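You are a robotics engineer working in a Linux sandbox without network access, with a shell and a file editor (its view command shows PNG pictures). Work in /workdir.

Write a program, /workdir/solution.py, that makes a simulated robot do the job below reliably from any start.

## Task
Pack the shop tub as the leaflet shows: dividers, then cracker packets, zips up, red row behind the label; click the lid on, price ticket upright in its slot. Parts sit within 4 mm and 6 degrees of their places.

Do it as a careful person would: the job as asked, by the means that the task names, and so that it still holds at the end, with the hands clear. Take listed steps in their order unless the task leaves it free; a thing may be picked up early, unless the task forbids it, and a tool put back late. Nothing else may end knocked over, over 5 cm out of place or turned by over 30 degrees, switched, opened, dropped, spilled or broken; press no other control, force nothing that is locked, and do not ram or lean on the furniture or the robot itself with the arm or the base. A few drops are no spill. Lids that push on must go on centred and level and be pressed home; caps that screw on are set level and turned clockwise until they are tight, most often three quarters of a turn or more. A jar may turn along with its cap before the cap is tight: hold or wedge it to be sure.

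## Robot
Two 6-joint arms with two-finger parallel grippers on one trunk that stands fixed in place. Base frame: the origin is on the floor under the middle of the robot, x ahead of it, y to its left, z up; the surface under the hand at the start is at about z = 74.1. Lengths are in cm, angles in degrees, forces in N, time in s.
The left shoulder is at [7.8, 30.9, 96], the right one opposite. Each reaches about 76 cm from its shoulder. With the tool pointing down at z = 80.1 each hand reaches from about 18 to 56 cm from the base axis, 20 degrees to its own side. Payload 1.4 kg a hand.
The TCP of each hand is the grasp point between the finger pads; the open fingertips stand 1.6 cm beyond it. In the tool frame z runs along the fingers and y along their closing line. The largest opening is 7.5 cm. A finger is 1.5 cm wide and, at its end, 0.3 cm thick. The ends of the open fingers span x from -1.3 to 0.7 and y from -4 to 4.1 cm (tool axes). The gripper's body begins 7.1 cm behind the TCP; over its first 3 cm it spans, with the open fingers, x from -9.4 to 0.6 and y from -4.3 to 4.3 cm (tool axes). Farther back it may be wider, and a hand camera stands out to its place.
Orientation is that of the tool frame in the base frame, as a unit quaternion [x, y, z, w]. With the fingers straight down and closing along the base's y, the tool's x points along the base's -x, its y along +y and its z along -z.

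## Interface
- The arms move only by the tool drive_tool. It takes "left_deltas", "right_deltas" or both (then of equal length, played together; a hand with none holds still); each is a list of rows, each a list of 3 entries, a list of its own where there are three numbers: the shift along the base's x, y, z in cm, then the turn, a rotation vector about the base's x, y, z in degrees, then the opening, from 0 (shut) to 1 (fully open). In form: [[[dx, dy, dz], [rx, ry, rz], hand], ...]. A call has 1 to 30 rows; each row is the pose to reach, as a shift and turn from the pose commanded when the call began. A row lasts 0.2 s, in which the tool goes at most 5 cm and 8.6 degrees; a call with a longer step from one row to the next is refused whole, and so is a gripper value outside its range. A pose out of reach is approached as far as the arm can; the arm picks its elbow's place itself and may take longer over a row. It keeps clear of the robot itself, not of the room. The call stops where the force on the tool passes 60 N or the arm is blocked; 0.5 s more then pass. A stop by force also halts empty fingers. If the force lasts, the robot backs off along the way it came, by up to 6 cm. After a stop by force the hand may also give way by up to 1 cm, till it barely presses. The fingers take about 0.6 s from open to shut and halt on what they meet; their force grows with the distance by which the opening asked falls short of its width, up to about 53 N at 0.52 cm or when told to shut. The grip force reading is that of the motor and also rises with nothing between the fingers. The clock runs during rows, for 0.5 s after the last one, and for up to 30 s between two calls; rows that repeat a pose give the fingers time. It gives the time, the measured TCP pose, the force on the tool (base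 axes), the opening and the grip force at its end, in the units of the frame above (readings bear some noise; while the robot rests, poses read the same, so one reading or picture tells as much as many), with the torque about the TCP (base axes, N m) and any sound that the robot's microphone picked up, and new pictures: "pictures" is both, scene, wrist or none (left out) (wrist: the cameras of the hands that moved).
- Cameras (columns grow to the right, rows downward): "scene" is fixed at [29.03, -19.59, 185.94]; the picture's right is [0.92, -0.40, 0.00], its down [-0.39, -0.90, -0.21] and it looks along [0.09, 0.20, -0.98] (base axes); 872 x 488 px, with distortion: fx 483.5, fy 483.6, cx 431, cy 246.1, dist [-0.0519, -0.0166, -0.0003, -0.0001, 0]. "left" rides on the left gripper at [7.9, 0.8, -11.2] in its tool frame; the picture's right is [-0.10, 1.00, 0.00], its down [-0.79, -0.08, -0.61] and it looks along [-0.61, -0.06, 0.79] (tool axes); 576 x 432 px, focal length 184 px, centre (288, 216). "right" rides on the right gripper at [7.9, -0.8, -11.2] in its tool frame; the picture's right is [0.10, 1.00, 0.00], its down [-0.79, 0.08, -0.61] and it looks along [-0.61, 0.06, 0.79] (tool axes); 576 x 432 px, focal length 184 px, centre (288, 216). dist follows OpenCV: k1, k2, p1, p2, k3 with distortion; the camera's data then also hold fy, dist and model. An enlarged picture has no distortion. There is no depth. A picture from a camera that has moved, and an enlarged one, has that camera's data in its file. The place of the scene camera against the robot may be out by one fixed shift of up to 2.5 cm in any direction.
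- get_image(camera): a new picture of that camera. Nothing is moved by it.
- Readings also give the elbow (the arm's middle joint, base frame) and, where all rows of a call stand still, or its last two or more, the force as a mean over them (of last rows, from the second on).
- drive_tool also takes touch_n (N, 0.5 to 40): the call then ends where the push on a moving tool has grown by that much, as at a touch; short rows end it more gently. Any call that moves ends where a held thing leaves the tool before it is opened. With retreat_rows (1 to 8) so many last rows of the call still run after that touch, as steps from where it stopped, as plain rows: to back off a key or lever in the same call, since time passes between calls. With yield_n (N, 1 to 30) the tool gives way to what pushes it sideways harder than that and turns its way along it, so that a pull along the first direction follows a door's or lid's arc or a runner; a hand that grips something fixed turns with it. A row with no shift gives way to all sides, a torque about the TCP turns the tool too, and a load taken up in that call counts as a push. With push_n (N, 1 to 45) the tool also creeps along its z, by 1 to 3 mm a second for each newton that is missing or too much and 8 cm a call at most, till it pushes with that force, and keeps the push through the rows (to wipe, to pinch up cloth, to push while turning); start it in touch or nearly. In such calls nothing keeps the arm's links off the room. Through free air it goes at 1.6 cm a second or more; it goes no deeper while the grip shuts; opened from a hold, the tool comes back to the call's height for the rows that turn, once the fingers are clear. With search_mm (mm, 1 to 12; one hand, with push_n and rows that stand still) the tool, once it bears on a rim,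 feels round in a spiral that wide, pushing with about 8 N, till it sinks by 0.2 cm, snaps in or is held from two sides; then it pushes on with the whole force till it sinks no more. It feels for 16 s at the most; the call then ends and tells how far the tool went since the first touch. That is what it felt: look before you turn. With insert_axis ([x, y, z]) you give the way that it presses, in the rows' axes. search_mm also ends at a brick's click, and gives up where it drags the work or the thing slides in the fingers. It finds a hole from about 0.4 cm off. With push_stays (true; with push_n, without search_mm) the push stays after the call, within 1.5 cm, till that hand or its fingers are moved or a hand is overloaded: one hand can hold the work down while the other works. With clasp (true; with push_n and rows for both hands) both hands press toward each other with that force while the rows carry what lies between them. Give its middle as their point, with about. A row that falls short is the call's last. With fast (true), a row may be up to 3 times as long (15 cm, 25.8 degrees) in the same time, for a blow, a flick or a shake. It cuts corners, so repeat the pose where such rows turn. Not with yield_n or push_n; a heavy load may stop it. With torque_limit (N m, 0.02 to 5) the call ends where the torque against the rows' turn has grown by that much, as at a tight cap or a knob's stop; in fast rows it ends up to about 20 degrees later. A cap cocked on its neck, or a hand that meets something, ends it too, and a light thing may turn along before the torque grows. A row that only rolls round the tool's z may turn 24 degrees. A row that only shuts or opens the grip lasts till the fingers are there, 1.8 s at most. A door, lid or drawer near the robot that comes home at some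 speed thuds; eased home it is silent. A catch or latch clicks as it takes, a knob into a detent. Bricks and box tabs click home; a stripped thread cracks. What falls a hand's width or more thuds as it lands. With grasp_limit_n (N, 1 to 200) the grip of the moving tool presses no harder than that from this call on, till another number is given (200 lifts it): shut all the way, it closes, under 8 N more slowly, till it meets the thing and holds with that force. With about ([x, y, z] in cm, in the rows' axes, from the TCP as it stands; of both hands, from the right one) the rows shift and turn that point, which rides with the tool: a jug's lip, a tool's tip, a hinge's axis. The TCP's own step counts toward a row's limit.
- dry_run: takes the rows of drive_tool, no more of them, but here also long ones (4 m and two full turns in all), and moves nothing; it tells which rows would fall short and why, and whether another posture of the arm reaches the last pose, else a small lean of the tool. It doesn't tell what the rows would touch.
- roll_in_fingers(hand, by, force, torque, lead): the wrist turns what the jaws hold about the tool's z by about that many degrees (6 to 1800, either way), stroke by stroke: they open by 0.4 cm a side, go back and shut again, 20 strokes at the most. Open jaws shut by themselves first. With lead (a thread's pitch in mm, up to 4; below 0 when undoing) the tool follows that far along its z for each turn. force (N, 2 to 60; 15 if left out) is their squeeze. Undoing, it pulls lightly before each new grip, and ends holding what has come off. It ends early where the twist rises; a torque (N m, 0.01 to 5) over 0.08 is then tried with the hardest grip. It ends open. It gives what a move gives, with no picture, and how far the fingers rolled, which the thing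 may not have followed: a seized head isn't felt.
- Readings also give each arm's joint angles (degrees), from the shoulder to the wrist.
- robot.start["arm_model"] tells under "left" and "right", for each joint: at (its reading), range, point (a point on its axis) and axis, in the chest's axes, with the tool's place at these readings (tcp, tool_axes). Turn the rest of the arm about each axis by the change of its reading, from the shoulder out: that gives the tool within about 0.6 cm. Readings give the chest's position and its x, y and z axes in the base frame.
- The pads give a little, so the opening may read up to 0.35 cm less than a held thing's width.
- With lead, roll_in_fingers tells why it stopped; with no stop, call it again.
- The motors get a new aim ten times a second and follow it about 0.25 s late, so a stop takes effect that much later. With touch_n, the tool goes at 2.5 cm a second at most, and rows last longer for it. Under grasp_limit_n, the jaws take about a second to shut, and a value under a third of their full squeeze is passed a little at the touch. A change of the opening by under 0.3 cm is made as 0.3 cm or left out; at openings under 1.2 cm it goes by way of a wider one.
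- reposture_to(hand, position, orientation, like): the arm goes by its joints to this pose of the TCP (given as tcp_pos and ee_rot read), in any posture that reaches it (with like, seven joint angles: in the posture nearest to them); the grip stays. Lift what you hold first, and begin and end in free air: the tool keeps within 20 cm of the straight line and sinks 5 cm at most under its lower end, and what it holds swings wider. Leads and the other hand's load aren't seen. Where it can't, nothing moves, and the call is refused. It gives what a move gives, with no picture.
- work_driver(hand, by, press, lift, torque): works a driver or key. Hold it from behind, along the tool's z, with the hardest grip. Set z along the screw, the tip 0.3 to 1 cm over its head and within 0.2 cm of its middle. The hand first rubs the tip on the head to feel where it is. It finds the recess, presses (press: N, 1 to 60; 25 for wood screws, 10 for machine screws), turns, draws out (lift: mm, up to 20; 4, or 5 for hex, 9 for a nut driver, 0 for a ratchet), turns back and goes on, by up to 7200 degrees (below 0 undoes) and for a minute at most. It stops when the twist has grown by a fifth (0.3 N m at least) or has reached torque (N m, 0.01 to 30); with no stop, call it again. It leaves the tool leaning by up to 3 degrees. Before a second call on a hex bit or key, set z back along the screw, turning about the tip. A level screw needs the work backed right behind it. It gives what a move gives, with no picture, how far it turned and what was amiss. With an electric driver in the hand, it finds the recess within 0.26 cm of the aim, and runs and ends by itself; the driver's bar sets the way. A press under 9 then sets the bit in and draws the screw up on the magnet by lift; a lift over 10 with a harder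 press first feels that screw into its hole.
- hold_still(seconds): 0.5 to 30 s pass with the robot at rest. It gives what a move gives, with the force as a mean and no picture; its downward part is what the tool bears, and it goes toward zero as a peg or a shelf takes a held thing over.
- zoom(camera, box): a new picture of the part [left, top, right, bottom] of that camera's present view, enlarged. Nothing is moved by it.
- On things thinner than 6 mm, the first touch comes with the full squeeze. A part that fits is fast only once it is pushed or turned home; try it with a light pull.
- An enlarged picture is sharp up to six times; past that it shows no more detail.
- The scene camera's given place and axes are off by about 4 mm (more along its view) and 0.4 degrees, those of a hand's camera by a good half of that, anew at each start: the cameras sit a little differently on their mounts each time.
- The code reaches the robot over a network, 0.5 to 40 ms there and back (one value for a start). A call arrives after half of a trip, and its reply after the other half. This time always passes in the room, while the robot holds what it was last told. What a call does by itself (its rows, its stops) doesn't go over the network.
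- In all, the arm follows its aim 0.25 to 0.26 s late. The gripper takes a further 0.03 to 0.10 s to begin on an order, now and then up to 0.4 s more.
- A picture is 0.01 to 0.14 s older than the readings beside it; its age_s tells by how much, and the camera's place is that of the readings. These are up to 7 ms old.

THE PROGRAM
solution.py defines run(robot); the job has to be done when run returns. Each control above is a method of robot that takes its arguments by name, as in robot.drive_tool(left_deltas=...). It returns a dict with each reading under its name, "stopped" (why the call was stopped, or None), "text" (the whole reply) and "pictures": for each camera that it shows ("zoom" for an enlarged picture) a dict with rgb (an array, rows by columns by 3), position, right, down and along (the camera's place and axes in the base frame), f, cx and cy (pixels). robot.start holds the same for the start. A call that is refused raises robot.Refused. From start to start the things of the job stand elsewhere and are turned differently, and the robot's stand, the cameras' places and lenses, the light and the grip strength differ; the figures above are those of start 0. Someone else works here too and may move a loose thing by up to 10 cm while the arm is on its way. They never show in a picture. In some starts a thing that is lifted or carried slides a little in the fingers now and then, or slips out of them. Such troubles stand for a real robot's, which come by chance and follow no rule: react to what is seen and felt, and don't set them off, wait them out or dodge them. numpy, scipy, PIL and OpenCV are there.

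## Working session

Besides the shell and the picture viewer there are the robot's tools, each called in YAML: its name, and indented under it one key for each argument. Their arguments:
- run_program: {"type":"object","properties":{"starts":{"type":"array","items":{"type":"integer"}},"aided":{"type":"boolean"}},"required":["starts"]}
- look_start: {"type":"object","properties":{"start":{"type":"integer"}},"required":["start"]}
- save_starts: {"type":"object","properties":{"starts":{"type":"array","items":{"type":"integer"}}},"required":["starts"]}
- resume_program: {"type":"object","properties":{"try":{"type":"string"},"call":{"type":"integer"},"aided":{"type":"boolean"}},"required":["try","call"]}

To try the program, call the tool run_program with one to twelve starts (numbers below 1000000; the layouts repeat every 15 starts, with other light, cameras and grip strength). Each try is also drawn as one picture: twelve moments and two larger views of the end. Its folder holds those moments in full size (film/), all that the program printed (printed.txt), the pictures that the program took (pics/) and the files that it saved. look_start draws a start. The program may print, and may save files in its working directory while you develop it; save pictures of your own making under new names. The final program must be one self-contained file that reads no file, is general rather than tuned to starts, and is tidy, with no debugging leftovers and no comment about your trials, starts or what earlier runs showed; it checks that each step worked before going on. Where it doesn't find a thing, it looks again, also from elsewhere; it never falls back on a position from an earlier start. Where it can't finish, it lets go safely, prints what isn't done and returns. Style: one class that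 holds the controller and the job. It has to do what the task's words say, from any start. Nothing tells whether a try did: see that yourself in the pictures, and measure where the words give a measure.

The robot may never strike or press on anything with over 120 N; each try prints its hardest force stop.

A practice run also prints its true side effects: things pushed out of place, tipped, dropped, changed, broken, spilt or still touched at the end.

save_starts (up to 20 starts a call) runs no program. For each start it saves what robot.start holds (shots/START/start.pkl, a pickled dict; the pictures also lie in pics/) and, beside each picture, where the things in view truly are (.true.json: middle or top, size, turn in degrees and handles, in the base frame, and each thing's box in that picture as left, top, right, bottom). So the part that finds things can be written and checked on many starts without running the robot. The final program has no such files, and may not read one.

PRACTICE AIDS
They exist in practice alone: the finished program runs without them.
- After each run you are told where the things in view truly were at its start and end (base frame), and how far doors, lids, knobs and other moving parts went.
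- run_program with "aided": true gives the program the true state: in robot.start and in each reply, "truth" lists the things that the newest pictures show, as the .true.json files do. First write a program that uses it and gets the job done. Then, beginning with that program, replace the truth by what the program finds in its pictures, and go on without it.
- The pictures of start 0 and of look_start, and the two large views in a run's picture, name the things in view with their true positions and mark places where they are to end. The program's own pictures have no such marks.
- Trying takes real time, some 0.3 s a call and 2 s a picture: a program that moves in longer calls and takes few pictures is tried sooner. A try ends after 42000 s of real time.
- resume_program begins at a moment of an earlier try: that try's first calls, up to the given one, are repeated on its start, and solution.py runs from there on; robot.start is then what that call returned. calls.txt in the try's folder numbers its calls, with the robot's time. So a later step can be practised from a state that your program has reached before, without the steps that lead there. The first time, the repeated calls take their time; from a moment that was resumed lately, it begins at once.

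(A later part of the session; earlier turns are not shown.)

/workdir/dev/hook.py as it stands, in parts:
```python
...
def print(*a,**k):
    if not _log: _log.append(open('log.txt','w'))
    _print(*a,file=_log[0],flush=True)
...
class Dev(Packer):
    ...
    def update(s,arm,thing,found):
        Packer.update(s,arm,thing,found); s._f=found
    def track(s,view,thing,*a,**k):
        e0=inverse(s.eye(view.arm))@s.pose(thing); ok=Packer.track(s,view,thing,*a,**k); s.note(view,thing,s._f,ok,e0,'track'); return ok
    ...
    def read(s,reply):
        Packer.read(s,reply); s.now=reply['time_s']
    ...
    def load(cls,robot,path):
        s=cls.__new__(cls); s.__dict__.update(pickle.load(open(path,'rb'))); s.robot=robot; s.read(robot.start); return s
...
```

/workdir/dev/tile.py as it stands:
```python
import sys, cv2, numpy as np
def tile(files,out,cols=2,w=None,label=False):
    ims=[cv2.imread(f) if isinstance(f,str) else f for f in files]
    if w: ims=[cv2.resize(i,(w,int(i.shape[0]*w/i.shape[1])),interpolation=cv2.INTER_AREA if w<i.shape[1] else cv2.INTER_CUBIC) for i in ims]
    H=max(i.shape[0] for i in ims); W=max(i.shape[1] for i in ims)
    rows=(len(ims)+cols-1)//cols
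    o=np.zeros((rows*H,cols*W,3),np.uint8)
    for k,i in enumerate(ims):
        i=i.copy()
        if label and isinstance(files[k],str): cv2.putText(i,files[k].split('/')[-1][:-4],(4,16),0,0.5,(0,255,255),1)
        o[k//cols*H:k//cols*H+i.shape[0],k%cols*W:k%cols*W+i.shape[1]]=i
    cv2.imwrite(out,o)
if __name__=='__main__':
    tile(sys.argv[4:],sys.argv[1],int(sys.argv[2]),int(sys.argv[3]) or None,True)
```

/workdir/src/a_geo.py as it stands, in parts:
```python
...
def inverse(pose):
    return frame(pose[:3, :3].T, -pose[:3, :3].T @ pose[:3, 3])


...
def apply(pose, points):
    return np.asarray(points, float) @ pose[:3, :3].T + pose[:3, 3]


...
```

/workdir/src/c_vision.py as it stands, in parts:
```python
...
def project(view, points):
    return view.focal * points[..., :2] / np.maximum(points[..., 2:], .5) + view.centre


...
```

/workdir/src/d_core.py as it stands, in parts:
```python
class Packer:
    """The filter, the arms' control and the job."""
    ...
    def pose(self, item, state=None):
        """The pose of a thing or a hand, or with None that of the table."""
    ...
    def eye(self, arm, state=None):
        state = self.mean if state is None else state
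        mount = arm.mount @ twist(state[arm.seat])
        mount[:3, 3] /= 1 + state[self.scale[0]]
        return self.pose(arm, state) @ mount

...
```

resume_program:
  try: "014_start0"
  call: 200

```text
start 0: the program ran to its end; ended at 293 s after 36 calls; force stops 0; side effects: none; picture: runs/015_start0/film.png
truly, at the start (base frame, cm): shop tub middle [52.2, 3.5, 78.8], turned -78.0 degrees; red cracker packet middle [49.8, -26.6, 78.8], turned -62.0 degrees; red cracker packet middle [55.0, -16.4, 78.8], turned -62.0 degrees; red cracker packet middle [48.8, -34.6, 78.8], turned -62.0 degrees; orange cracker packet middle [42.7, -22.9, 78.8], turned -62.0 degrees; orange cracker packet middle [61.1, -28.1, 78.8], turned -62.0 degrees; orange cracker packet middle [53.9, -24.4, 78.8], turned -62.0 degrees; green cracker packet middle [50.9, -18.6, 78.8], turned -62.0 degrees; green cracker packet middle [45.7, -28.7, 78.8], turned -62.0 degrees; green cracker packet middle [57.0, -30.3, 78.8], turned -62.0 degrees; white cracker packet middle [58.0, -22.3, 78.8], turned -62.0 degrees; white cracker packet middle [46.8, -20.8, 78.8], turned -62.0 degrees; white cracker packet middle [52.9, -32.4, 78.8], turned -62.0 degrees; short divider middle [42.7, 33.9, 77.2], turned -127.0 degrees; short divider middle [44.6, 32.5, 77.2], turned -127.0 degrees; long divider middle [46.5, 31.0, 77.2], turned -127.0 degrees
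truly, at the end (base frame, cm): shop tub middle [37.9, -0.7, 78.8], turned -90.0 degrees; red cracker packet middle [49.8, -26.6, 78.8], turned -62.0 degrees; red cracker packet middle [55.0, -16.4, 78.8], turned -62.0 degrees; red cracker packet middle [48.8, -34.6, 78.8], turned -62.0 degrees; orange cracker packet middle [42.7, -22.9, 78.8], turned -62.0 degrees; orange cracker packet middle [61.1, -28.1, 78.8], turned -62.0 degrees; orange cracker packet middle [53.9, -24.4, 78.8], turned -62.0 degrees; green cracker packet middle [50.9, -18.6, 78.8], turned -62.0 degrees; green cracker packet middle [45.7, -28.7, 78.8], turned -62.0 degrees; green cracker packet middle [57.0, -30.3, 78.8], turned -62.0 degrees; white cracker packet middle [58.0, -22.3, 78.8], turned -62.0 degrees; white cracker packet middle [46.8, -20.8, 78.8], turned -62.0 degrees; white cracker packet middle [52.9, -32.4, 78.8], turned -62.0 degrees; short divider middle [37.9, -3.6, 77.0], turned 180.0 degrees; short divider middle [37.9, 2.3, 77.0], turned 180.0 degrees; long divider middle [40.7, -0.7, 77.0], turned 89.0 degrees
w 1.45
[ 30.65 -17.    93.41] True
12 9.097278590662228 [ 0.9 -0.3 11.7] None {'stopped': None, 'time_s': 282.8}
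25 8.828120450669672 [-0.2  1.3 24.5] None {'stopped': None, 'time_s': 286.2, 'heard': 'snap'}
40 8.032021183789453 [-1.9  4.  41.1] None {'stopped': None, 'time_s': 289.5}
115
real 65 s
```

```bash
cd /workdir/runs/015_start0 && cut -c1-260 log.txt | tail -70; python3 ../../dev/tile.py /workdir/pics/t1.png 3 520 o100.jpg o101.jpg o106.jpg o107.jpg o112.jpg o113.jpg o114.jpg o115.jpg v097.png
```

```text
t276.0 l [37.05 -1.1  86.69] err [-0.07  0.06 -0.28  0.07  0.29 -0.32] w 1.38 F [ 0.6 -0.2  0.1]  
  v102 r track tub FAIL sc 0.48 n 88 sur 0.1 d [-0.01 -0.   -0.01 -0.    0.02  0.02] f 632
  v102 r track lid ok sc 1.00 n 101 sur 2.6 d [ 0.06 -0.14 -0.04 -0.12  0.06 -0.11] f 632
  v103 l track tub FAIL sc 0.00 n 0 sur 0.0 d [-0.  0. -0.  0.  0.  0.] f 295
  v103 l track lid ok sc 0.79 n 77 sur 0.1 d [ 0.   -0.    0.   -0.02 -0.07 -0.02] f 295
miss [-0.03 -0.21 -0.33 -0.43  0.1  -0.42] in hand [ 0.   -0.03  0.04 -0.26  0.62  0.18]
t277.5 l [37.05 -1.15 87.05] err [-0.07  0.02  0.06  0.    0.07 -0.04] w 1.38 F [-0.6  1.3 -1.5]  
  v104 r track tub ok sc 0.67 n 124 sur 0.2 d [-0.01  0.   -0.    0.02  0.01  0.03] f 632
  v104 r track lid ok sc 1.00 n 102 sur 0.7 d [ 0.05  0.01 -0.01  0.04 -0.02 -0.04] f 632
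  v105 l track tub FAIL sc 0.00 n 0 sur 0.0 d [ 0.  0.  0. -0. -0.  0.] f 295
  v105 l track lid ok sc 0.80 n 77 sur 0.1 d [-0.    0.    0.   -0.02 -0.06 -0.02] f 295
miss [ 0.03 -0.06  0.06 -0.04 -0.05 -0.1 ] in hand [ 0.01 -0.03  0.04 -0.31  0.57  0.17]
SAVED over t 277.5
t279.5 l [37.08 -1.27 86.56] err [-0.05 -0.1   1.24 -0.21 -0.14 -0.23] w 1.38 F [-0.4 -0.1 -0.2] {'touch_n': 6} stopped in row 4 (left hand): the force on the tool changed by as much as was asked; the commanded pose now lies on the row's line, as far along as 
  v106 r track tub FAIL sc 0.42 n 76 sur 0.1 d [-0.01  0.    0.    0.01  0.01  0.01] f 632
  v106 r track lid ok sc 0.89 n 90 sur 0.9 d [-0.    0.04  0.06  0.06 -0.03  0.03] f 632
  v107 l track tub FAIL sc 0.00 n 0 sur 0.0 d [-0.    0.   -0.    0.    0.01  0.  ] f 295
  v107 l track lid ok sc 0.88 n 85 sur 0.3 d [-0.   -0.    0.01 -0.02 -0.07 -0.03] f 295
miss [ 0.11  0.01  0.13  0.2  -0.27 -0.2 ] in hand [ 0.   -0.03  0.04 -0.34  0.51  0.14]
SAVED on t 279.5
12 9.097278590662228 [ 0.9 -0.3 11.7] None {'stopped': None, 'time_s': 282.8}
  v108 r track tub FAIL sc 0.01 n 2 sur 0.0 d [ 0.  0.  0.  0. -0.  0.] f 632
  v108 r track lid ok sc 0.86 n 87 sur 1.1 d [ 0.05  0.07  0.07  0.19 -0.09 -0.05] f 632
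  v109 l track tub FAIL sc 0.00 n 0 sur 0.0 d [ 0.  0.  0.  0. -0.  0.] f 295
  v109 l track lid ok sc 0.89 n 87 sur 0.2 d [-0.   -0.    0.01 -0.    0.01  0.01] f 295
miss [ 0.2   0.09 -0.49  0.33 -0.52 -0.08] in hand [ 0.   -0.03  0.05 -0.32  0.52  0.14]
25 8.828120450669672 [-0.2  1.3 24.5] None {'stopped': None, 'time_s': 286.2, 'heard': 'snap'}
  v110 r track tub FAIL sc 0.01 n 2 sur 0.0 d [-0.  0.  0.  0.  0.  0.] f 632
  v110 r track lid ok sc 0.81 n 81 sur 4.4 d [ 0.05  0.17  0.15  0.29 -0.14 -0.01] f 632
  v111 l track tub FAIL sc 0.00 n 0 sur 0.0 d [ 0.  0.  0. -0.  0.  0.] f 295
  v111 l track lid ok sc 0.77 n 74 sur 0.2 d [-0.   -0.    0.   -0.01  0.   -0.02] f 295
miss [ 0.27  0.15 -0.71  0.77 -0.89 -0.13] in hand [ 0.   -0.03  0.05 -0.33  0.53  0.13]
40 8.032021183789453 [-1.9  4.  41.1] None {'stopped': None, 'time_s': 289.5}
  v112 r track tub FAIL sc 0.19 n 34 sur 0.8 d [-0.01  0.02  0.03  0.03  0.01  0.01] f 632
  v112 r track lid FAIL sc 0.00 n 0 sur 0.0 d [-0.  0.  0.  0.  0.  0.] f 632
  v113 l track tub FAIL sc 0.17 n 25 sur 0.1 d [-0.04 -0.01 -0.01 -0.02  0.06  0.06] f 288
  v113 l track lid FAIL sc 0.50 n 48 sur 0.1 d [-0.   -0.    0.   -0.01 -0.01 -0.01] f 288
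miss [-0.02 -0.14 -1.62  0.25 -0.56  0.08] in hand [ 0.   -0.03  0.05 -0.33  0.53  0.13]
time_s: 289.5
left_tcp_pos: [37.87, -0.77, 84.43]
left_ee_rot: [0.72, 0.679, -0.101, 0.106]
left_wrist_force: [-1.9, 4.0, 41.1]
left_mean force: [-1.34, 2.88, 36.13]
left_torque: [0.23, 0.6, -0.1]
left_grip_width: 1.4
left_finger_force: 53.0
left_joint angles: [43.6, 38.0, 0.0, 84.1, 46.2, 77.8, -48.5]
left_elbow: [19.19, 17.41, 116.8]
right_tcp_pos: [29.46, -24.4, 101.79]
right_ee_rot: [-0.345, 0.825, 0.168, 0.416]
right_wrist_force: [0.7, -0.7, -0.3]
right_mean force: [0.13, -0.01, 0.02]
right_torque: [0.0, 0.0, 0.01]
right_grip_width: 7.5
right_finger_force: 0.1
right_joint angles: [-6.8, -36.7, 0.0, 131.8, 44.9, 51.2, -37.6]
right_elbow: [-7.7, -28.41, 117.19]
left joints allow a turn about the tool's z of: [70.0, -170.0]
chest position: [-0.04, 0.0, 96.02]
chest axes: [[1.0, 0.0, 0.0006], [0.0, 1.0, -0.0001], [-0.0006, 0.0001, 1.0]]
t291.7 l [37.52 -1.24 84.8 ] err [ 0.56 -0.11 -0.02 -0.3  -1.66  0.33] w 3.01 F [-1.   4.  40.7]  
t292.9 l [37.41 -1.15 89.4 ] err [-0.07  0.04 -2.25  0.61  1.48 -0.38] w 3.01 F [ 0.7  0.4 -1.1]  
  v114 r track tub FAIL sc 0.05 n 10 sur 0.1 d [-0.    0.01  0.01  0.01  0.    0.  ] f 632
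  v114 r track lid ok sc 0.64 n 73 sur 2.4 d [-0.05  0.22  0.35  1.15  0.92 -0.24] f 632
  v115 l track tub FAIL sc 0.13 n 21 sur 2.9 d [ 0.   -0.35  0.01 -0.38  0.06 -0.11] f 324
  v115 l track lid FAIL sc 0.55 n 56 sur 3.2 d [ 0.16 -0.4   0.05 -0.96  0.04 -0.08] f 324
miss [ 0.05  0.68 -1.31  2.95  0.05  0.18] in hand [-0.05  0.21  0.35  1.12  0.92 -0.24]
SAVED end t 292.9
115
real 65 s
```

View /workdir/pics/t1.png

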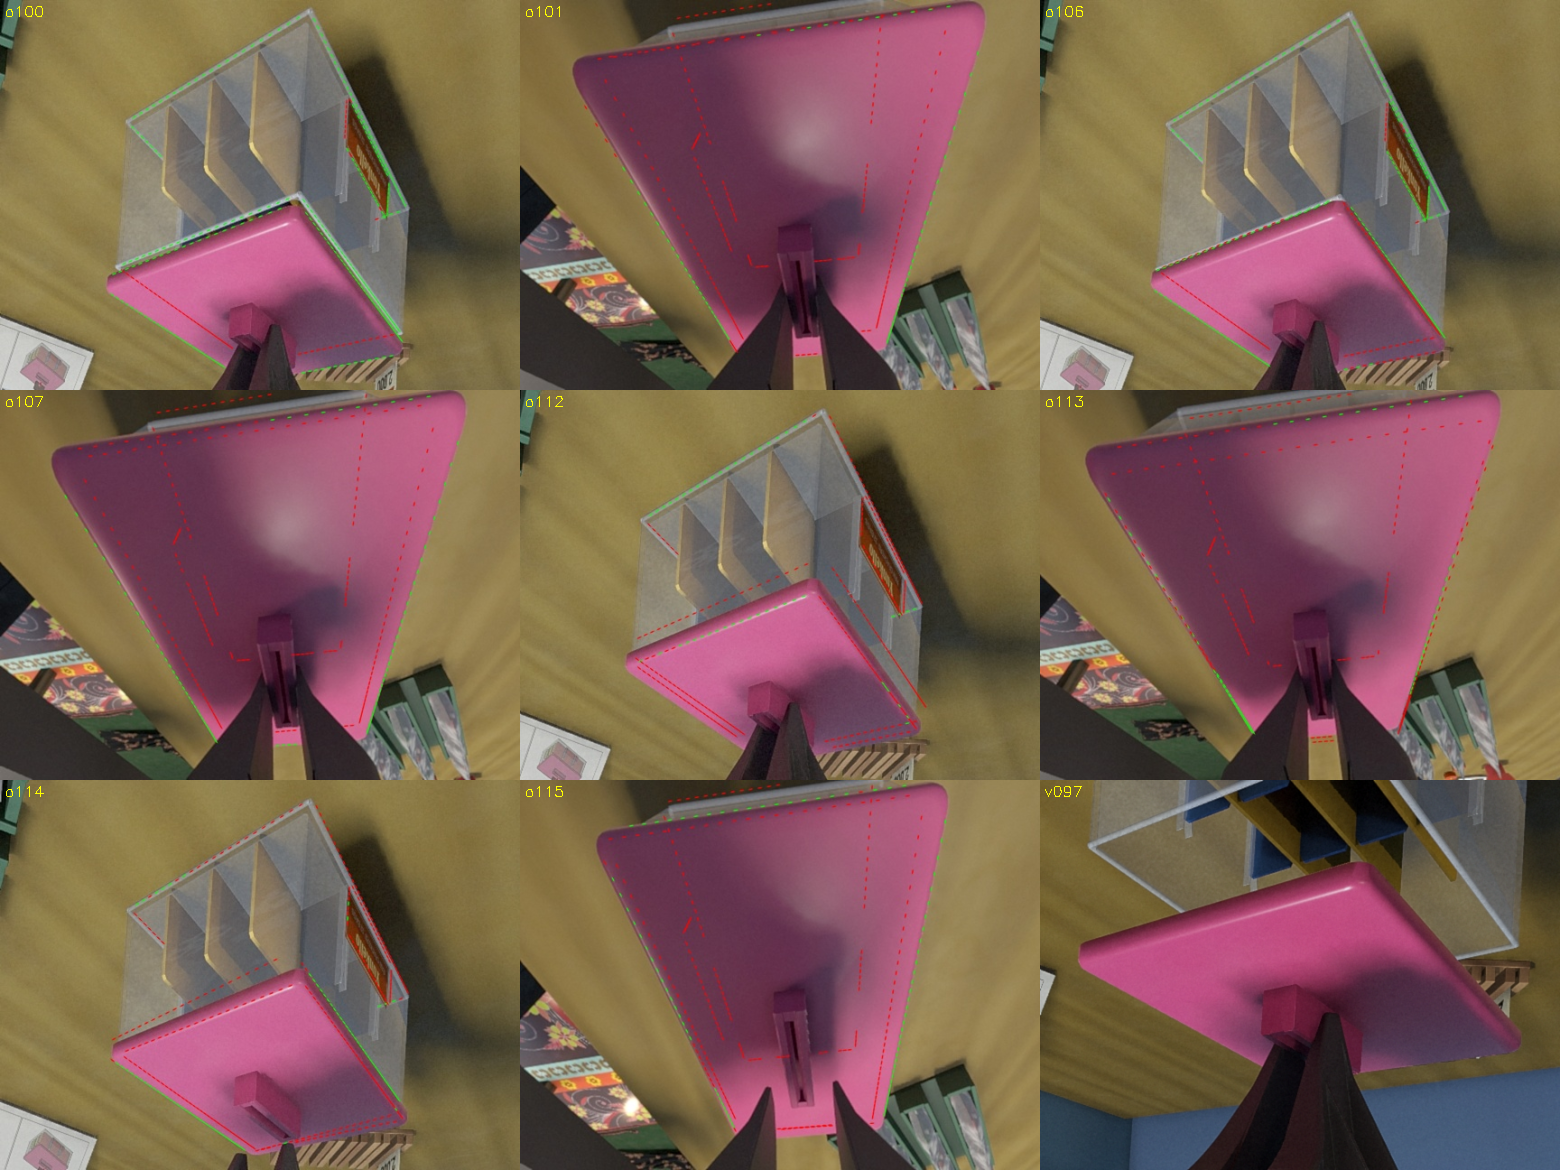

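```bash
cd /workdir && cat dev/lay.py | head -40; python3 -c "
import pickle,numpy as np
np.set_printoptions(precision=1,suppress=True)
L=pickle.load(open('dev/layouts.pkl','rb'))
for k,v in (L.items() if hasattr(L,'items') else enumerate(L)): print(k,{a:np.round(b,1).tolist() for a,b in v.items()})
"; ls shots/3 shots/3/pics; ls pics | head -50
```

```text
import json,pickle,numpy as np,cv2
LID={0:(75,33),2:(75,30),3:(80,36),4:(73.6,34),5:(74,23),6:(74.6,33.2),7:(63,39.5),8:(80,27),9:(78.6,23.5),10:(79.5,38),11:(58,38),12:(69.5,46),13:(70,49.5),14:(64,22),1:(72,35)}
out={};ims=[]
for s in range(15):
    S=pickle.load(open(f'shots/{s}/start.pkl','rb')); p=S['pictures']['scene']
    T={}
    for c in('scene','left','right'):
        for t in json.load(open(f'shots/{s}/pics/000_{c}.true.json'))['things']: T[(t['name'],tuple(t['centre']))]=t
    T=list(T.values()); tub=[t for t in T if 'tub' in t['name']][0]; z=tub['foot_top_z'][0]
    k=4.; xs=np.arange(100,15,-1/k); ys=np.arange(70,-60,-1/k)
    P=np.stack([np.tile(xs[:,None],(1,len(ys))),np.tile(ys,(len(xs),1)),np.full((len(xs),len(ys)),z+.5)],-1)
    d=(P-p['position'])@np.array([p['right'],p['down'],p['along']]).T; n=d[...,:2]/d[...,2:]
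    if 'dist' in p: r=(n**2).sum(-1,keepdims=True); n=n*(1+p['dist'][0]*r+p['dist'][1]*r*r)
    im=cv2.remap(p['rgb'][:,:,::-1].copy(),(n[...,0]*p['f']+p['cx']).astype(np.float32),(n[...,1]*p['f']+p['cy']).astype(np.float32),cv2.INTER_LINEAR)
    px=lambda x,y:(int((70-y)*k),int((100-x)*k))
    for sh in(30,-30):
        cv2.circle(im,px(6,sh),int(52*k),(255,255,0),1)
    cv2.circle(im,px(6,30),int(66*k),(0,255,255),1)
    def box(c,yaw,a,b,col):
        R=np.array([[np.cos(np.radians(yaw)),-np.sin(np.radians(yaw))],[np.sin(np.radians(yaw)),np.cos(np.radians(yaw))]])
        cv2.polylines(im,[np.array([px(*(np.array(c[:2])+R@q)) for q in((a[0],b[0]),(a[1],b[0]),(a[1],b[1]),(a[0],b[1]))])],True,col,1)
    box(tub['centre'],tub['yaw'],(-9.4,9.4),(-6,6),(255,255,255)); box((38,0),-90,(-9.4,9.4),(-6,6),(0,0,255))
    pk=[t for t in T if 'packet' in t['name']]; lg=[t for t in T if 'long' in t['name']]
    tr=np.mean([t['centre'] for t in pk],0); box(tr,pk[0]['yaw'],(-10.4,10.4),(-8.8,8.8),(0,255,0))
    lg=min(lg,key=lambda t:t['centre'][0]); box(lg['centre'],lg['yaw'],(-4.1,4.1),(-8.4,5.9),(255,0,255)); box(lg['centre'],lg['yaw'],(-9,9),(0,5),(255,0,255))
    cv2.putText(im,str(s),(4,20),0,.7,(0,255,255),2); ims.append(im)
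    out[s]=dict(tub=(*tub['centre'][:2],tub['yaw']),tray=(*tr[:2],pk[0]['yaw']),rack=(*lg['centre'][:2],lg['yaw']),z=z,s=tub['size'][0]/18.875)
pickle.dump(out,open('dev/layouts.pkl','wb'))
import sys; sys.path.insert(0,'dev'); from tile import tile
tile(ims,'dev/a.png',4,420)
0 {'tub': [52.2, 3.5, -78.0], 'tray': [51.9, -25.5, -62.0], 'rack': [46.5, 31.0, -127.0], 'z': 74.1, 's': 1.0}
1 {'tub': [57.2, 0.9, -120.0], 'tray': [52.8, -26.4, -131.0], 'rack': [54.7, 27.7, -83.0], 'z': 74.1, 's': 1.0}
2 {'tub': [53.9, -7.1, -110.0], 'tray': [50.1, -33.2, -65.0], 'rack': [53.7, 22.3, -97.0], 'z': 74.8, 's': 1.0}
3 {'tub': [57.9, 5.0, -95.0], 'tray': [52.7, -18.2, -96.0], 'rack': [50.4, 30.0, -118.0], 'z': 73.4, 's': 1.0}
4 {'tub': [53.6, -2.4, -71.0], 'tray': [55.8, -29.3, -60.0], 'rack': [47.6, 25.1, -74.0], 'z': 73.9, 's': 1.0}
5 {'tub': [56.7, -12.3, -128.0], 'tray': [42.9, -38.2, -72.0], 'rack': [50.1, 21.9, -128.0], 'z': 74.4, 's': 1.0}
6 {'tub': [58.0, -6.0, -117.0], 'tray': [52.2, -32.6, -129.0], 'rack': [53.1, 21.0, -78.0], 'z': 74.8, 's': 1.0}
7 {'tub': [51.4, 5.0, -84.0], 'tray': [45.4, -23.5, -105.0], 'rack': [44.9, 39.0, -85.0], 'z': 73.5, 's': 1.0}
8 {'tub': [53.6, -8.3, -115.0], 'tray': [49.8, -33.1, -92.0], 'rack': [59.4, 28.3, -123.0], 'z': 73.7, 's': 1.0}
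9 {'tub': [57.0, -10.2, -76.0], 'tray': [49.3, -37.3, -68.0], 'rack': [54.6, 14.6, -126.0], 'z': 73.5, 's': 1.0}
10 {'tub': [55.3, -2.6, -88.0], 'tray': [52.2, -26.6, -92.0], 'rack': [49.8, 33.5, -76.0], 'z': 74.8, 's': 1.0}
11 {'tub': [54.2, 1.6, -74.0], 'tray': [53.2, -24.3, -105.0], 'rack': [41.4, 27.8, -71.0], 'z': 73.1, 's': 1.0}
12 {'tub': [52.6, 11.1, -80.0], 'tray': [55.8, -13.6, -93.0], 'rack': [43.1, 49.2, -87.0], 'z': 74.9, 's': 1.0}
13 {'tub': [51.0, 13.4, -70.0], 'tray': [54.5, -12.4, -95.0], 'rack': [44.1, 35.8, -65.0], 'z': 73.9, 's': 1.0}
14 {'tub': [56.4, -9.2, -86.0], 'tray': [52.2, -40.8, -99.0], 'rack': [48.3, 24.2, -79.0], 'z': 73.7, 's': 1.0}
shots/3:
pics
start.pkl

shots/3/pics:
000_left.json
000_left.png
000_left.true.json
000_right.json
000_right.png
000_right.true.json
000_scene.json
000_scene.png
000_scene.true.json
t1.png
```

View /workdir/dev/a.png

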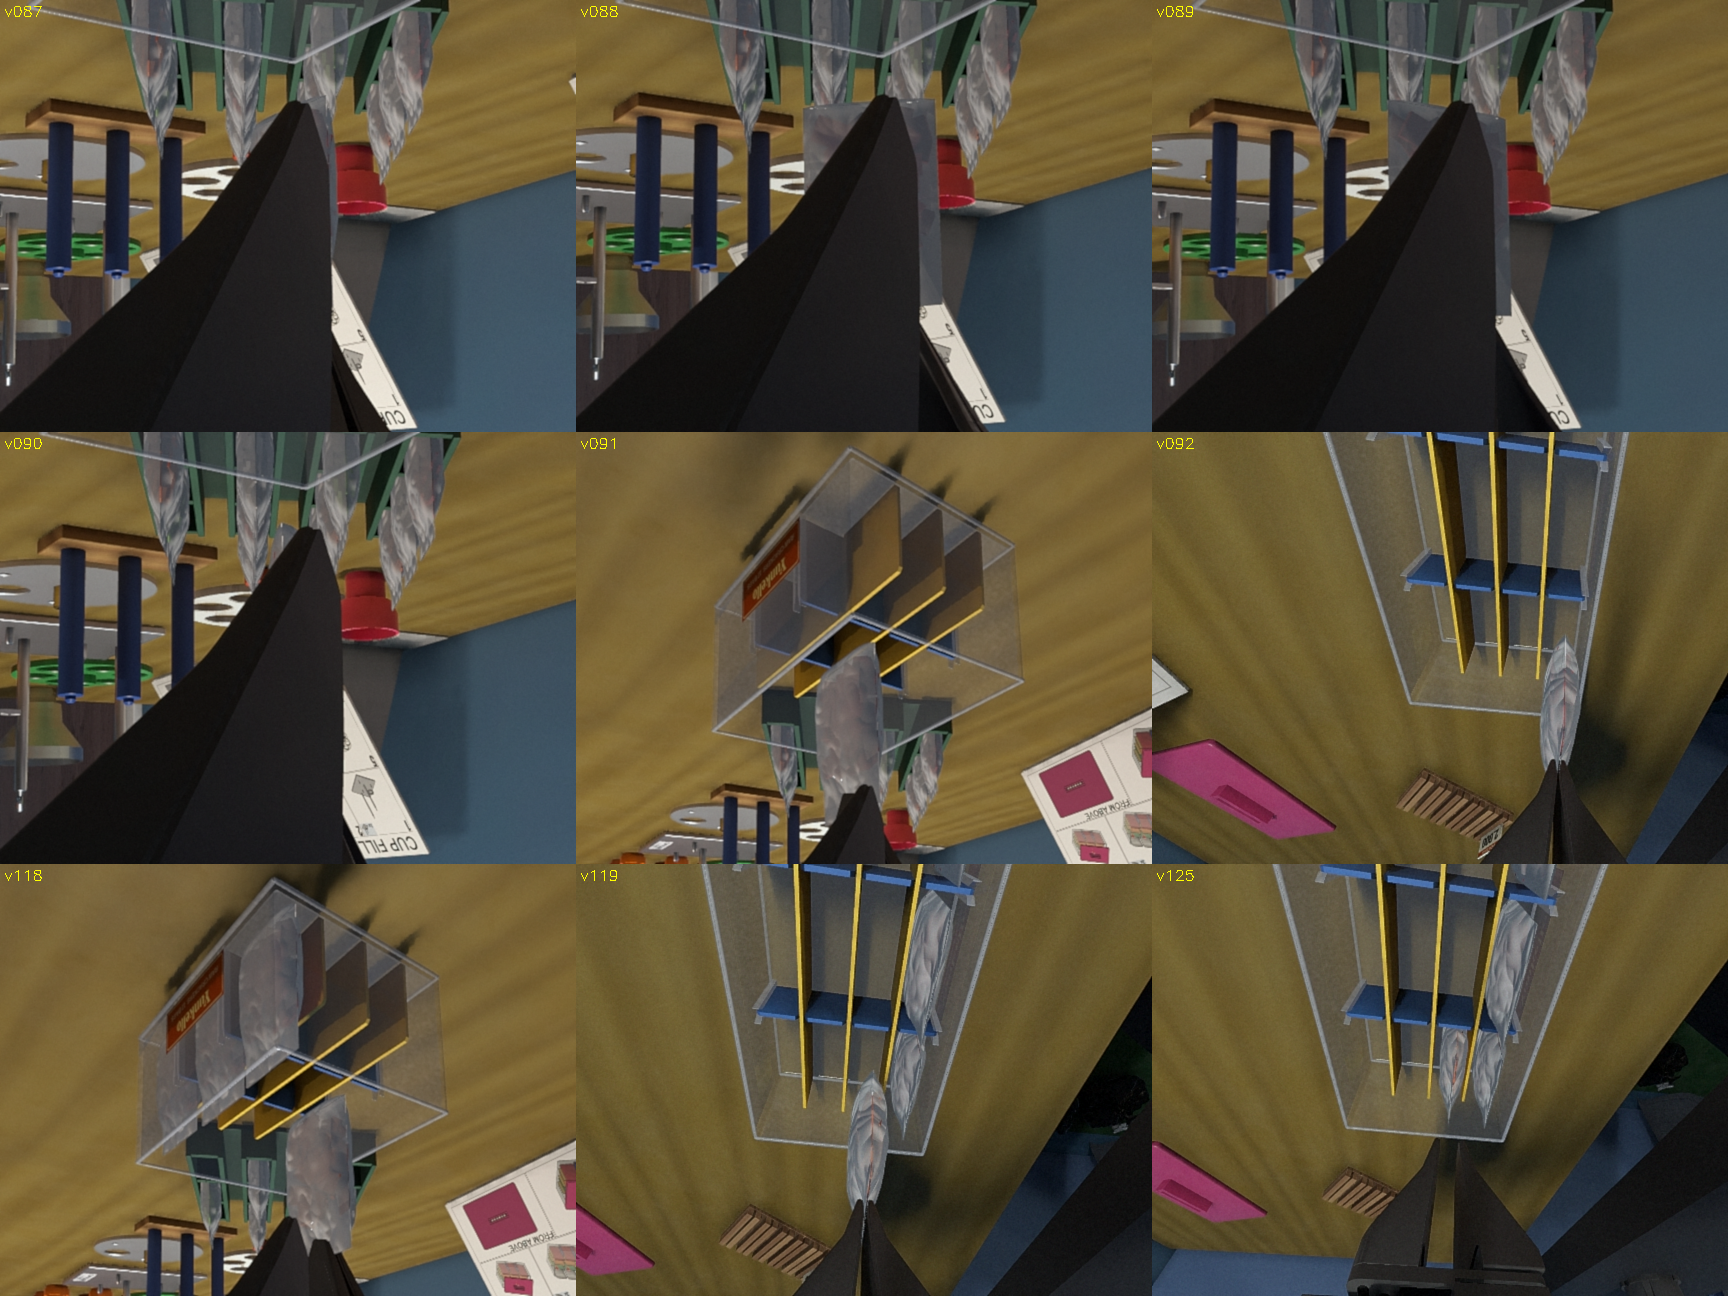

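```bash
cd /workdir && sed -i "s#tile(ims,'dev/a.png',4,420)#tile(ims,'dev/lay.png',4,420)#" dev/lay.py && python3 dev/lay.py
```

```text
(no output)
```

View /workdir/dev/lay.png

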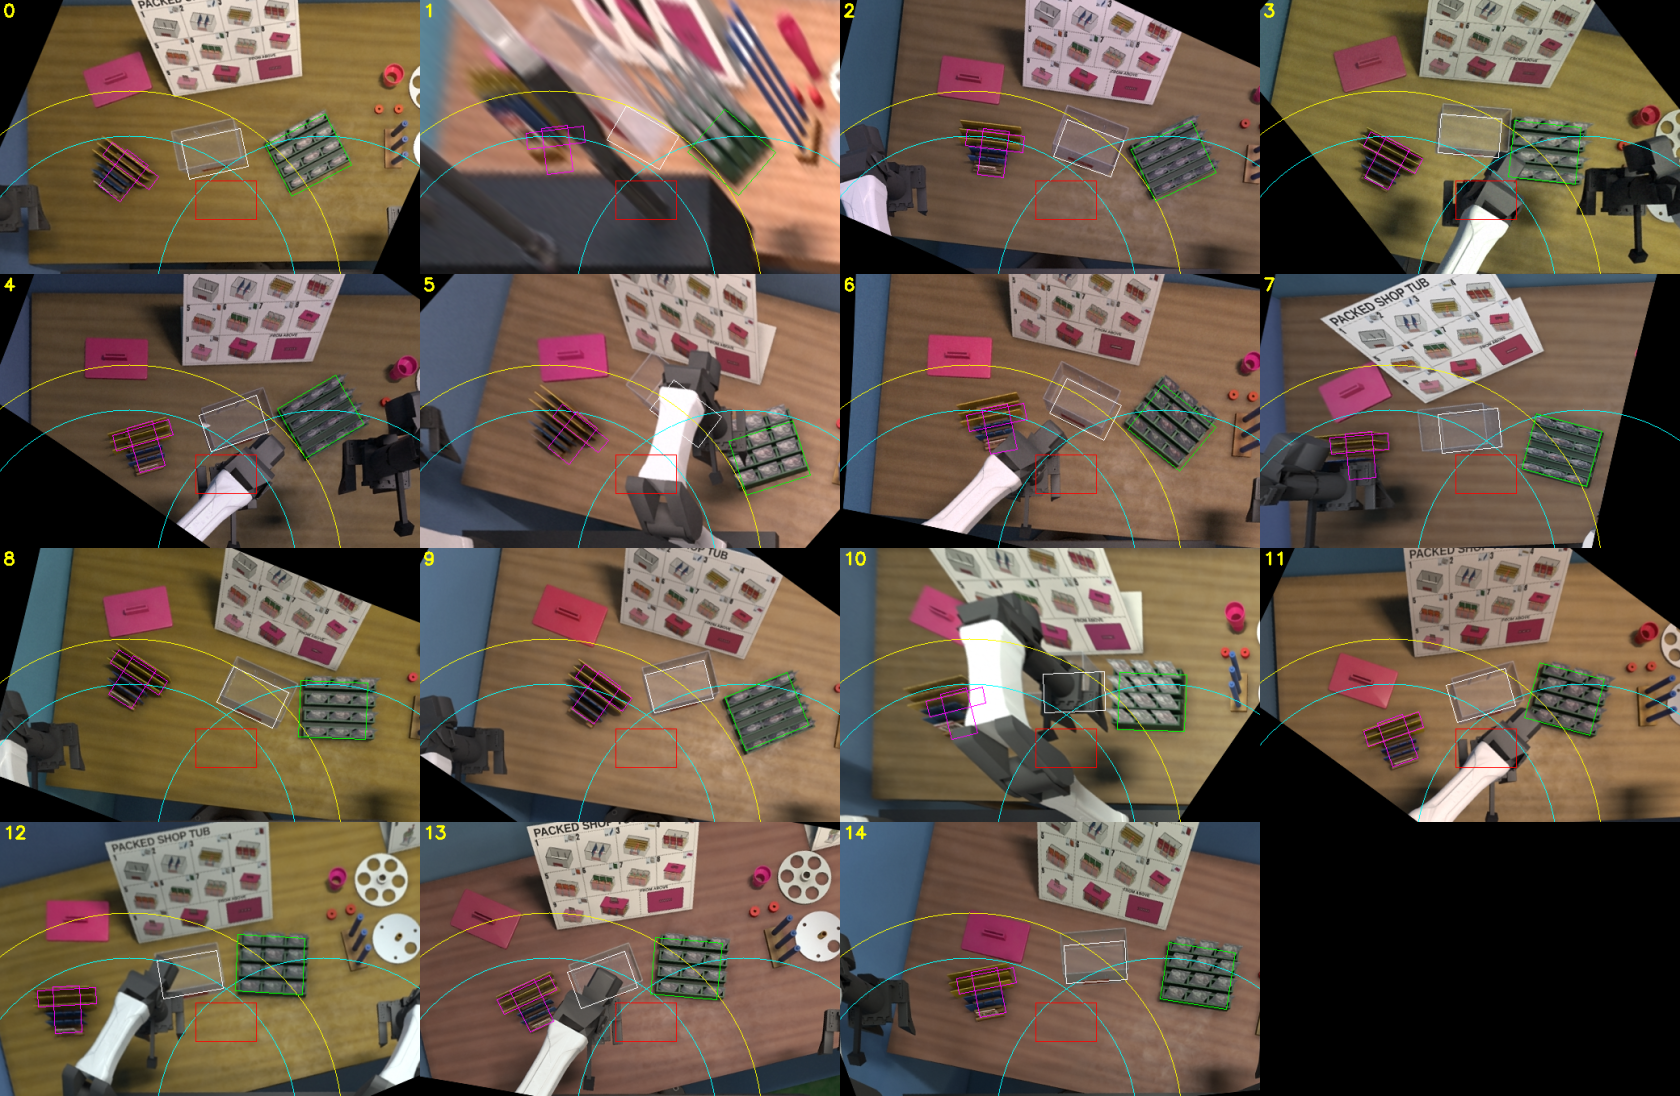

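```bash
cd /workdir/runs/010_start0 && grep -n "tray" log.txt | cut -c1-130 | head -12; python3 ../../dev/tile.py /workdir/pics/t1.png 2 864 v003.png v004.png v005.png v006.png
```

```text
4:  v001 r cand 1.0s [ 54.32 -24.02  74.52 -63.23] tray ok sc 0.96 n 150 sur 1.4 d [0. 0. 0. 0. 0. 0.] f 260
5:  v002 r cand 0.7s [ 54.41 -23.93  74.39 -63.08] tray ok sc 0.99 n 159 sur 1.6 d [0. 0. 0. 0. 0. 0.] f 632
7:  v003 r track tray ok sc 0.86 n 144 sur 1.1 d [-0.07 -0.19  0.19  0.09 -0.01 -0.17] f 442
9:  v004 r track tray ok sc 0.99 n 212 sur 1.9 d [-0.14 -0.27  0.06 -0.05 -0.08  0.15] f 349
11:  v005 r track tray ok sc 0.84 n 192 sur 0.4 d [ 0.12 -0.07 -0.05  0.1  -0.02 -0.12] f 379
13:  v006 r track tray ok sc 0.87 n 208 sur 0.4 d [-0.08  0.15  0.09  0.2   0.01  0.05] f 368
15:  v007 r track tray ok sc 1.00 n 176 sur 1.0 d [-0.15  0.25  0.14  0.43  0.03  0.17] f 530
44:tray [ 50.94 -26.57  74.07 -62.37]
64:tray [ 51.94 -27.03  74.08 -62.33]
285:tray [ 51.92 -26.97  74.08 -62.34]
```

View /workdir/pics/t1.png

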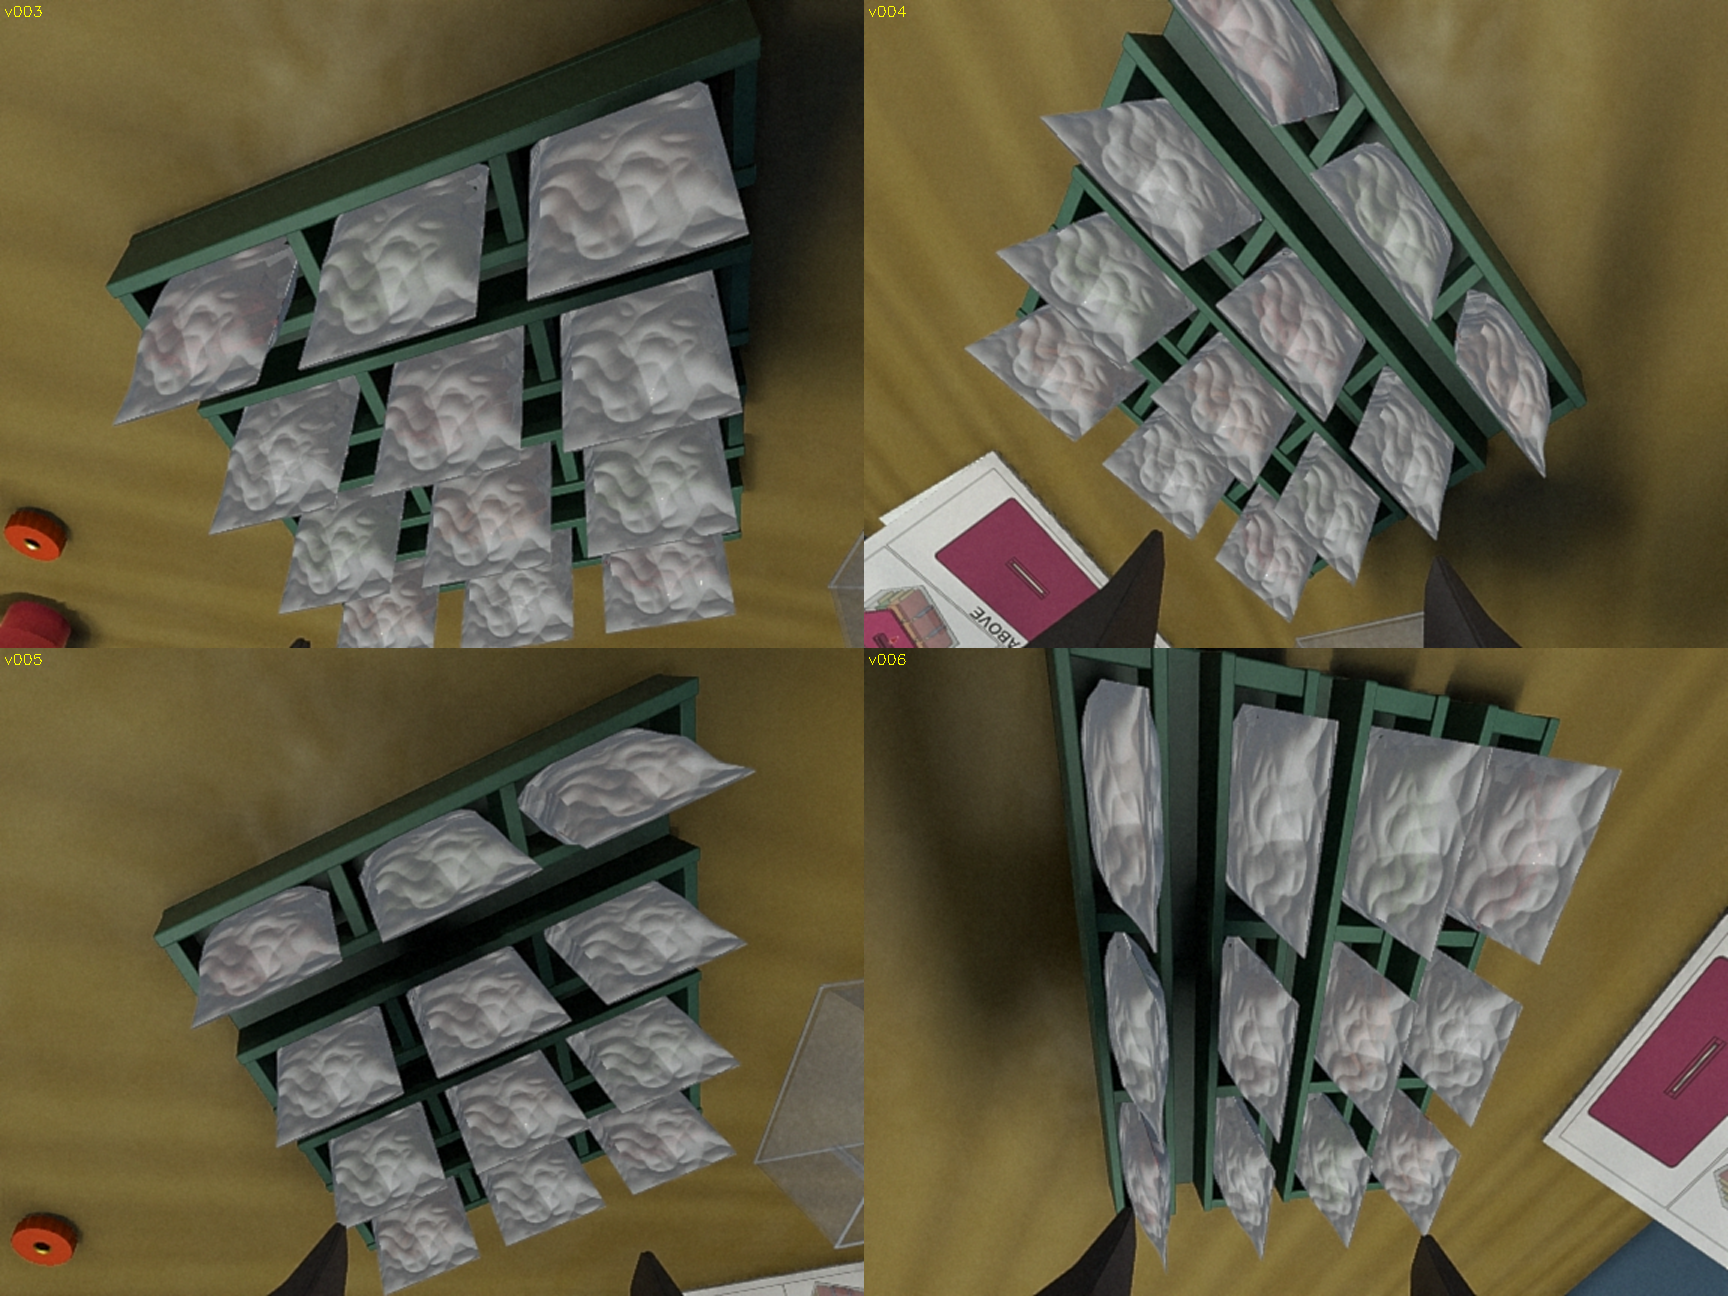

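```bash
cd /workdir && cat dev/t2.py; cat > dev/off.py <<'EOF'
"""offline helpers: import solution (dev build) and load saved views"""
import sys,gzip,pickle,numpy as np,cv2,os
sys.path.insert(0,'/workdir'); sys.path.insert(0,'/workdir/dev')
import types
S=types.ModuleType('S')
import glob
src=''.join(open(f).read() for f in sorted(glob.glob('/workdir/src/*.py')))+open('/workdir/dev/hook.py').read()
exec(compile(src,'solution','exec'),S.__dict__)
S.print=print
globals().update({k:v for k,v in S.__dict__.items() if not k.startswith('__') and k!='print'})
from tile import tile
def load(run,n):
    st,name,f,c=pickle.load(gzip.open('/workdir/runs/%s/v%03d.pkl'%(run,n)))
    s=Packer.__new__(Packer); s.__dict__.update(st)
    rgb=cv2.imread('/workdir/runs/%s/v%03d.png'%(run,n))[:,:,::-1].astype(np.float32).copy()
    return s,Record(arm=getattr(s,name),rgb=rgb,focal=f,centre=c,covers=[])
def canvas(v,g=.75): return np.clip(255*(v.rgb[:,:,::-1]/255)**g,0,255).astype(np.uint8).copy()
EOF
cat > dev/t3.py <<'EOF'
from off import *
ims=[]
for run,ns in (('010_start0',(3,4,6,7)),('009_start6',(3,4,6,7))):
  for n in ns:
    s,v=load(run,n); s.track(v,s.tray); row=[]
    for p in s.packets:
        T=inverse(s.eye(v.arm))@s.pose(p); side=np.sign(inverse(T)[1,3])
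        u,w=np.meshgrid(np.linspace(-2.9,2.9,58),np.linspace(8.8,2.5,63))
        t=1.0*np.clip((1-(u/2.75)**4),0,1)*np.clip((8.3-w)/2.2,0,1)
        sp=project(v,apply(T,np.stack([u,side*t,w],-1))).astype(np.float32)
        im=cv2.remap(cv2.GaussianBlur(v.rgb,(0,0),1.5),sp[...,0],sp[...,1],cv2.INTER_LINEAR); L=im.mean(2,keepdims=True)+1
        c=im/L; c-=np.median(c[15:45,12:46].reshape(-1,3),0)*0+np.array([.98,.99,1.03])
        row.append(np.clip(140+c*1200,0,255)[:,:,::-1])
    ims.append(np.hstack(row))
cv2.imwrite('/workdir/pics/t1.png',cv2.resize(np.vstack(ims).astype(np.uint8),None,fx=2,fy=2))
EOF
cd dev && python3 t3.py
```

```text
from ba2 import *
s6=1.00336
L=load('runs/008_start6'); _,D=pickle.load(open('dev/poses6b.pkl','rb'))
for k in 'rk_p rk_L rk_S rk_tv'.split(): D[k]*=2.5/2.517
st=pickle.load(open('shots/6/start.pkl','rb')); K=Kin(st,'left'); sh=rack_shape(D); rng=np.random.default_rng(0)
To=place(53.1,21.0,74.76,-78); Ts={}; vs=[]
for n,p in L.items():
    v=mkview(p); v.F=K.fk(v.q); p1,R1=K.fk(v.q+[-1.4,1.5,1.5,1.5,-2.4,0]); Tc=v.Tc; Tt=v.Tt
    v.Tt=frame(R1@v.F[1].T@v.Tt[:3,:3],v.Tt[:3,3]); v.Tc=v.Tt@v.mount
    T0=inv(v.Tc)@To; A=adj(inv(To)@v.Tt); sg=np.r_[[.5]*3,[.008]*3]; cov=A@np.diag(sg**2)@A.T; best=None
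    for k in range(6):
        f=fit(v,sh,T0,cov,(14,10,7,5,3,2),T0@twist(A@(sg*rng.normal(size=6)*(k>0))))
        if f.score>0 and (best is None or f.count>best.count): best=f
    v.Tc,v.Tt=Tc,Tt
    print(round(best.score,2),end=' ')
    if best.score>.6: Ts[n]=best.T; vs.append(v)
D=shape_ba(rack_shape,D,'rk_L rk_t rk_S rk_b rk_th rk_tt rk_tv rk_bh rk_bi rk_bo'.split(),vs,Ts,(3,2,2,2)); sh=rack_shape(D); out=[]
for v in vs:
    f=fit(v,sh,Ts[v.name],np.diag([1,1,1,.01,.01,.01]),(5,3,2)); out.append(dict(name=v.name,T=f.T,H=f.H,q=v.q,Tc=v.Tc,Tt=v.Tt,score=f.score))
pickle.dump((out,D),open('dev/poses8.pkl','wb'))
```

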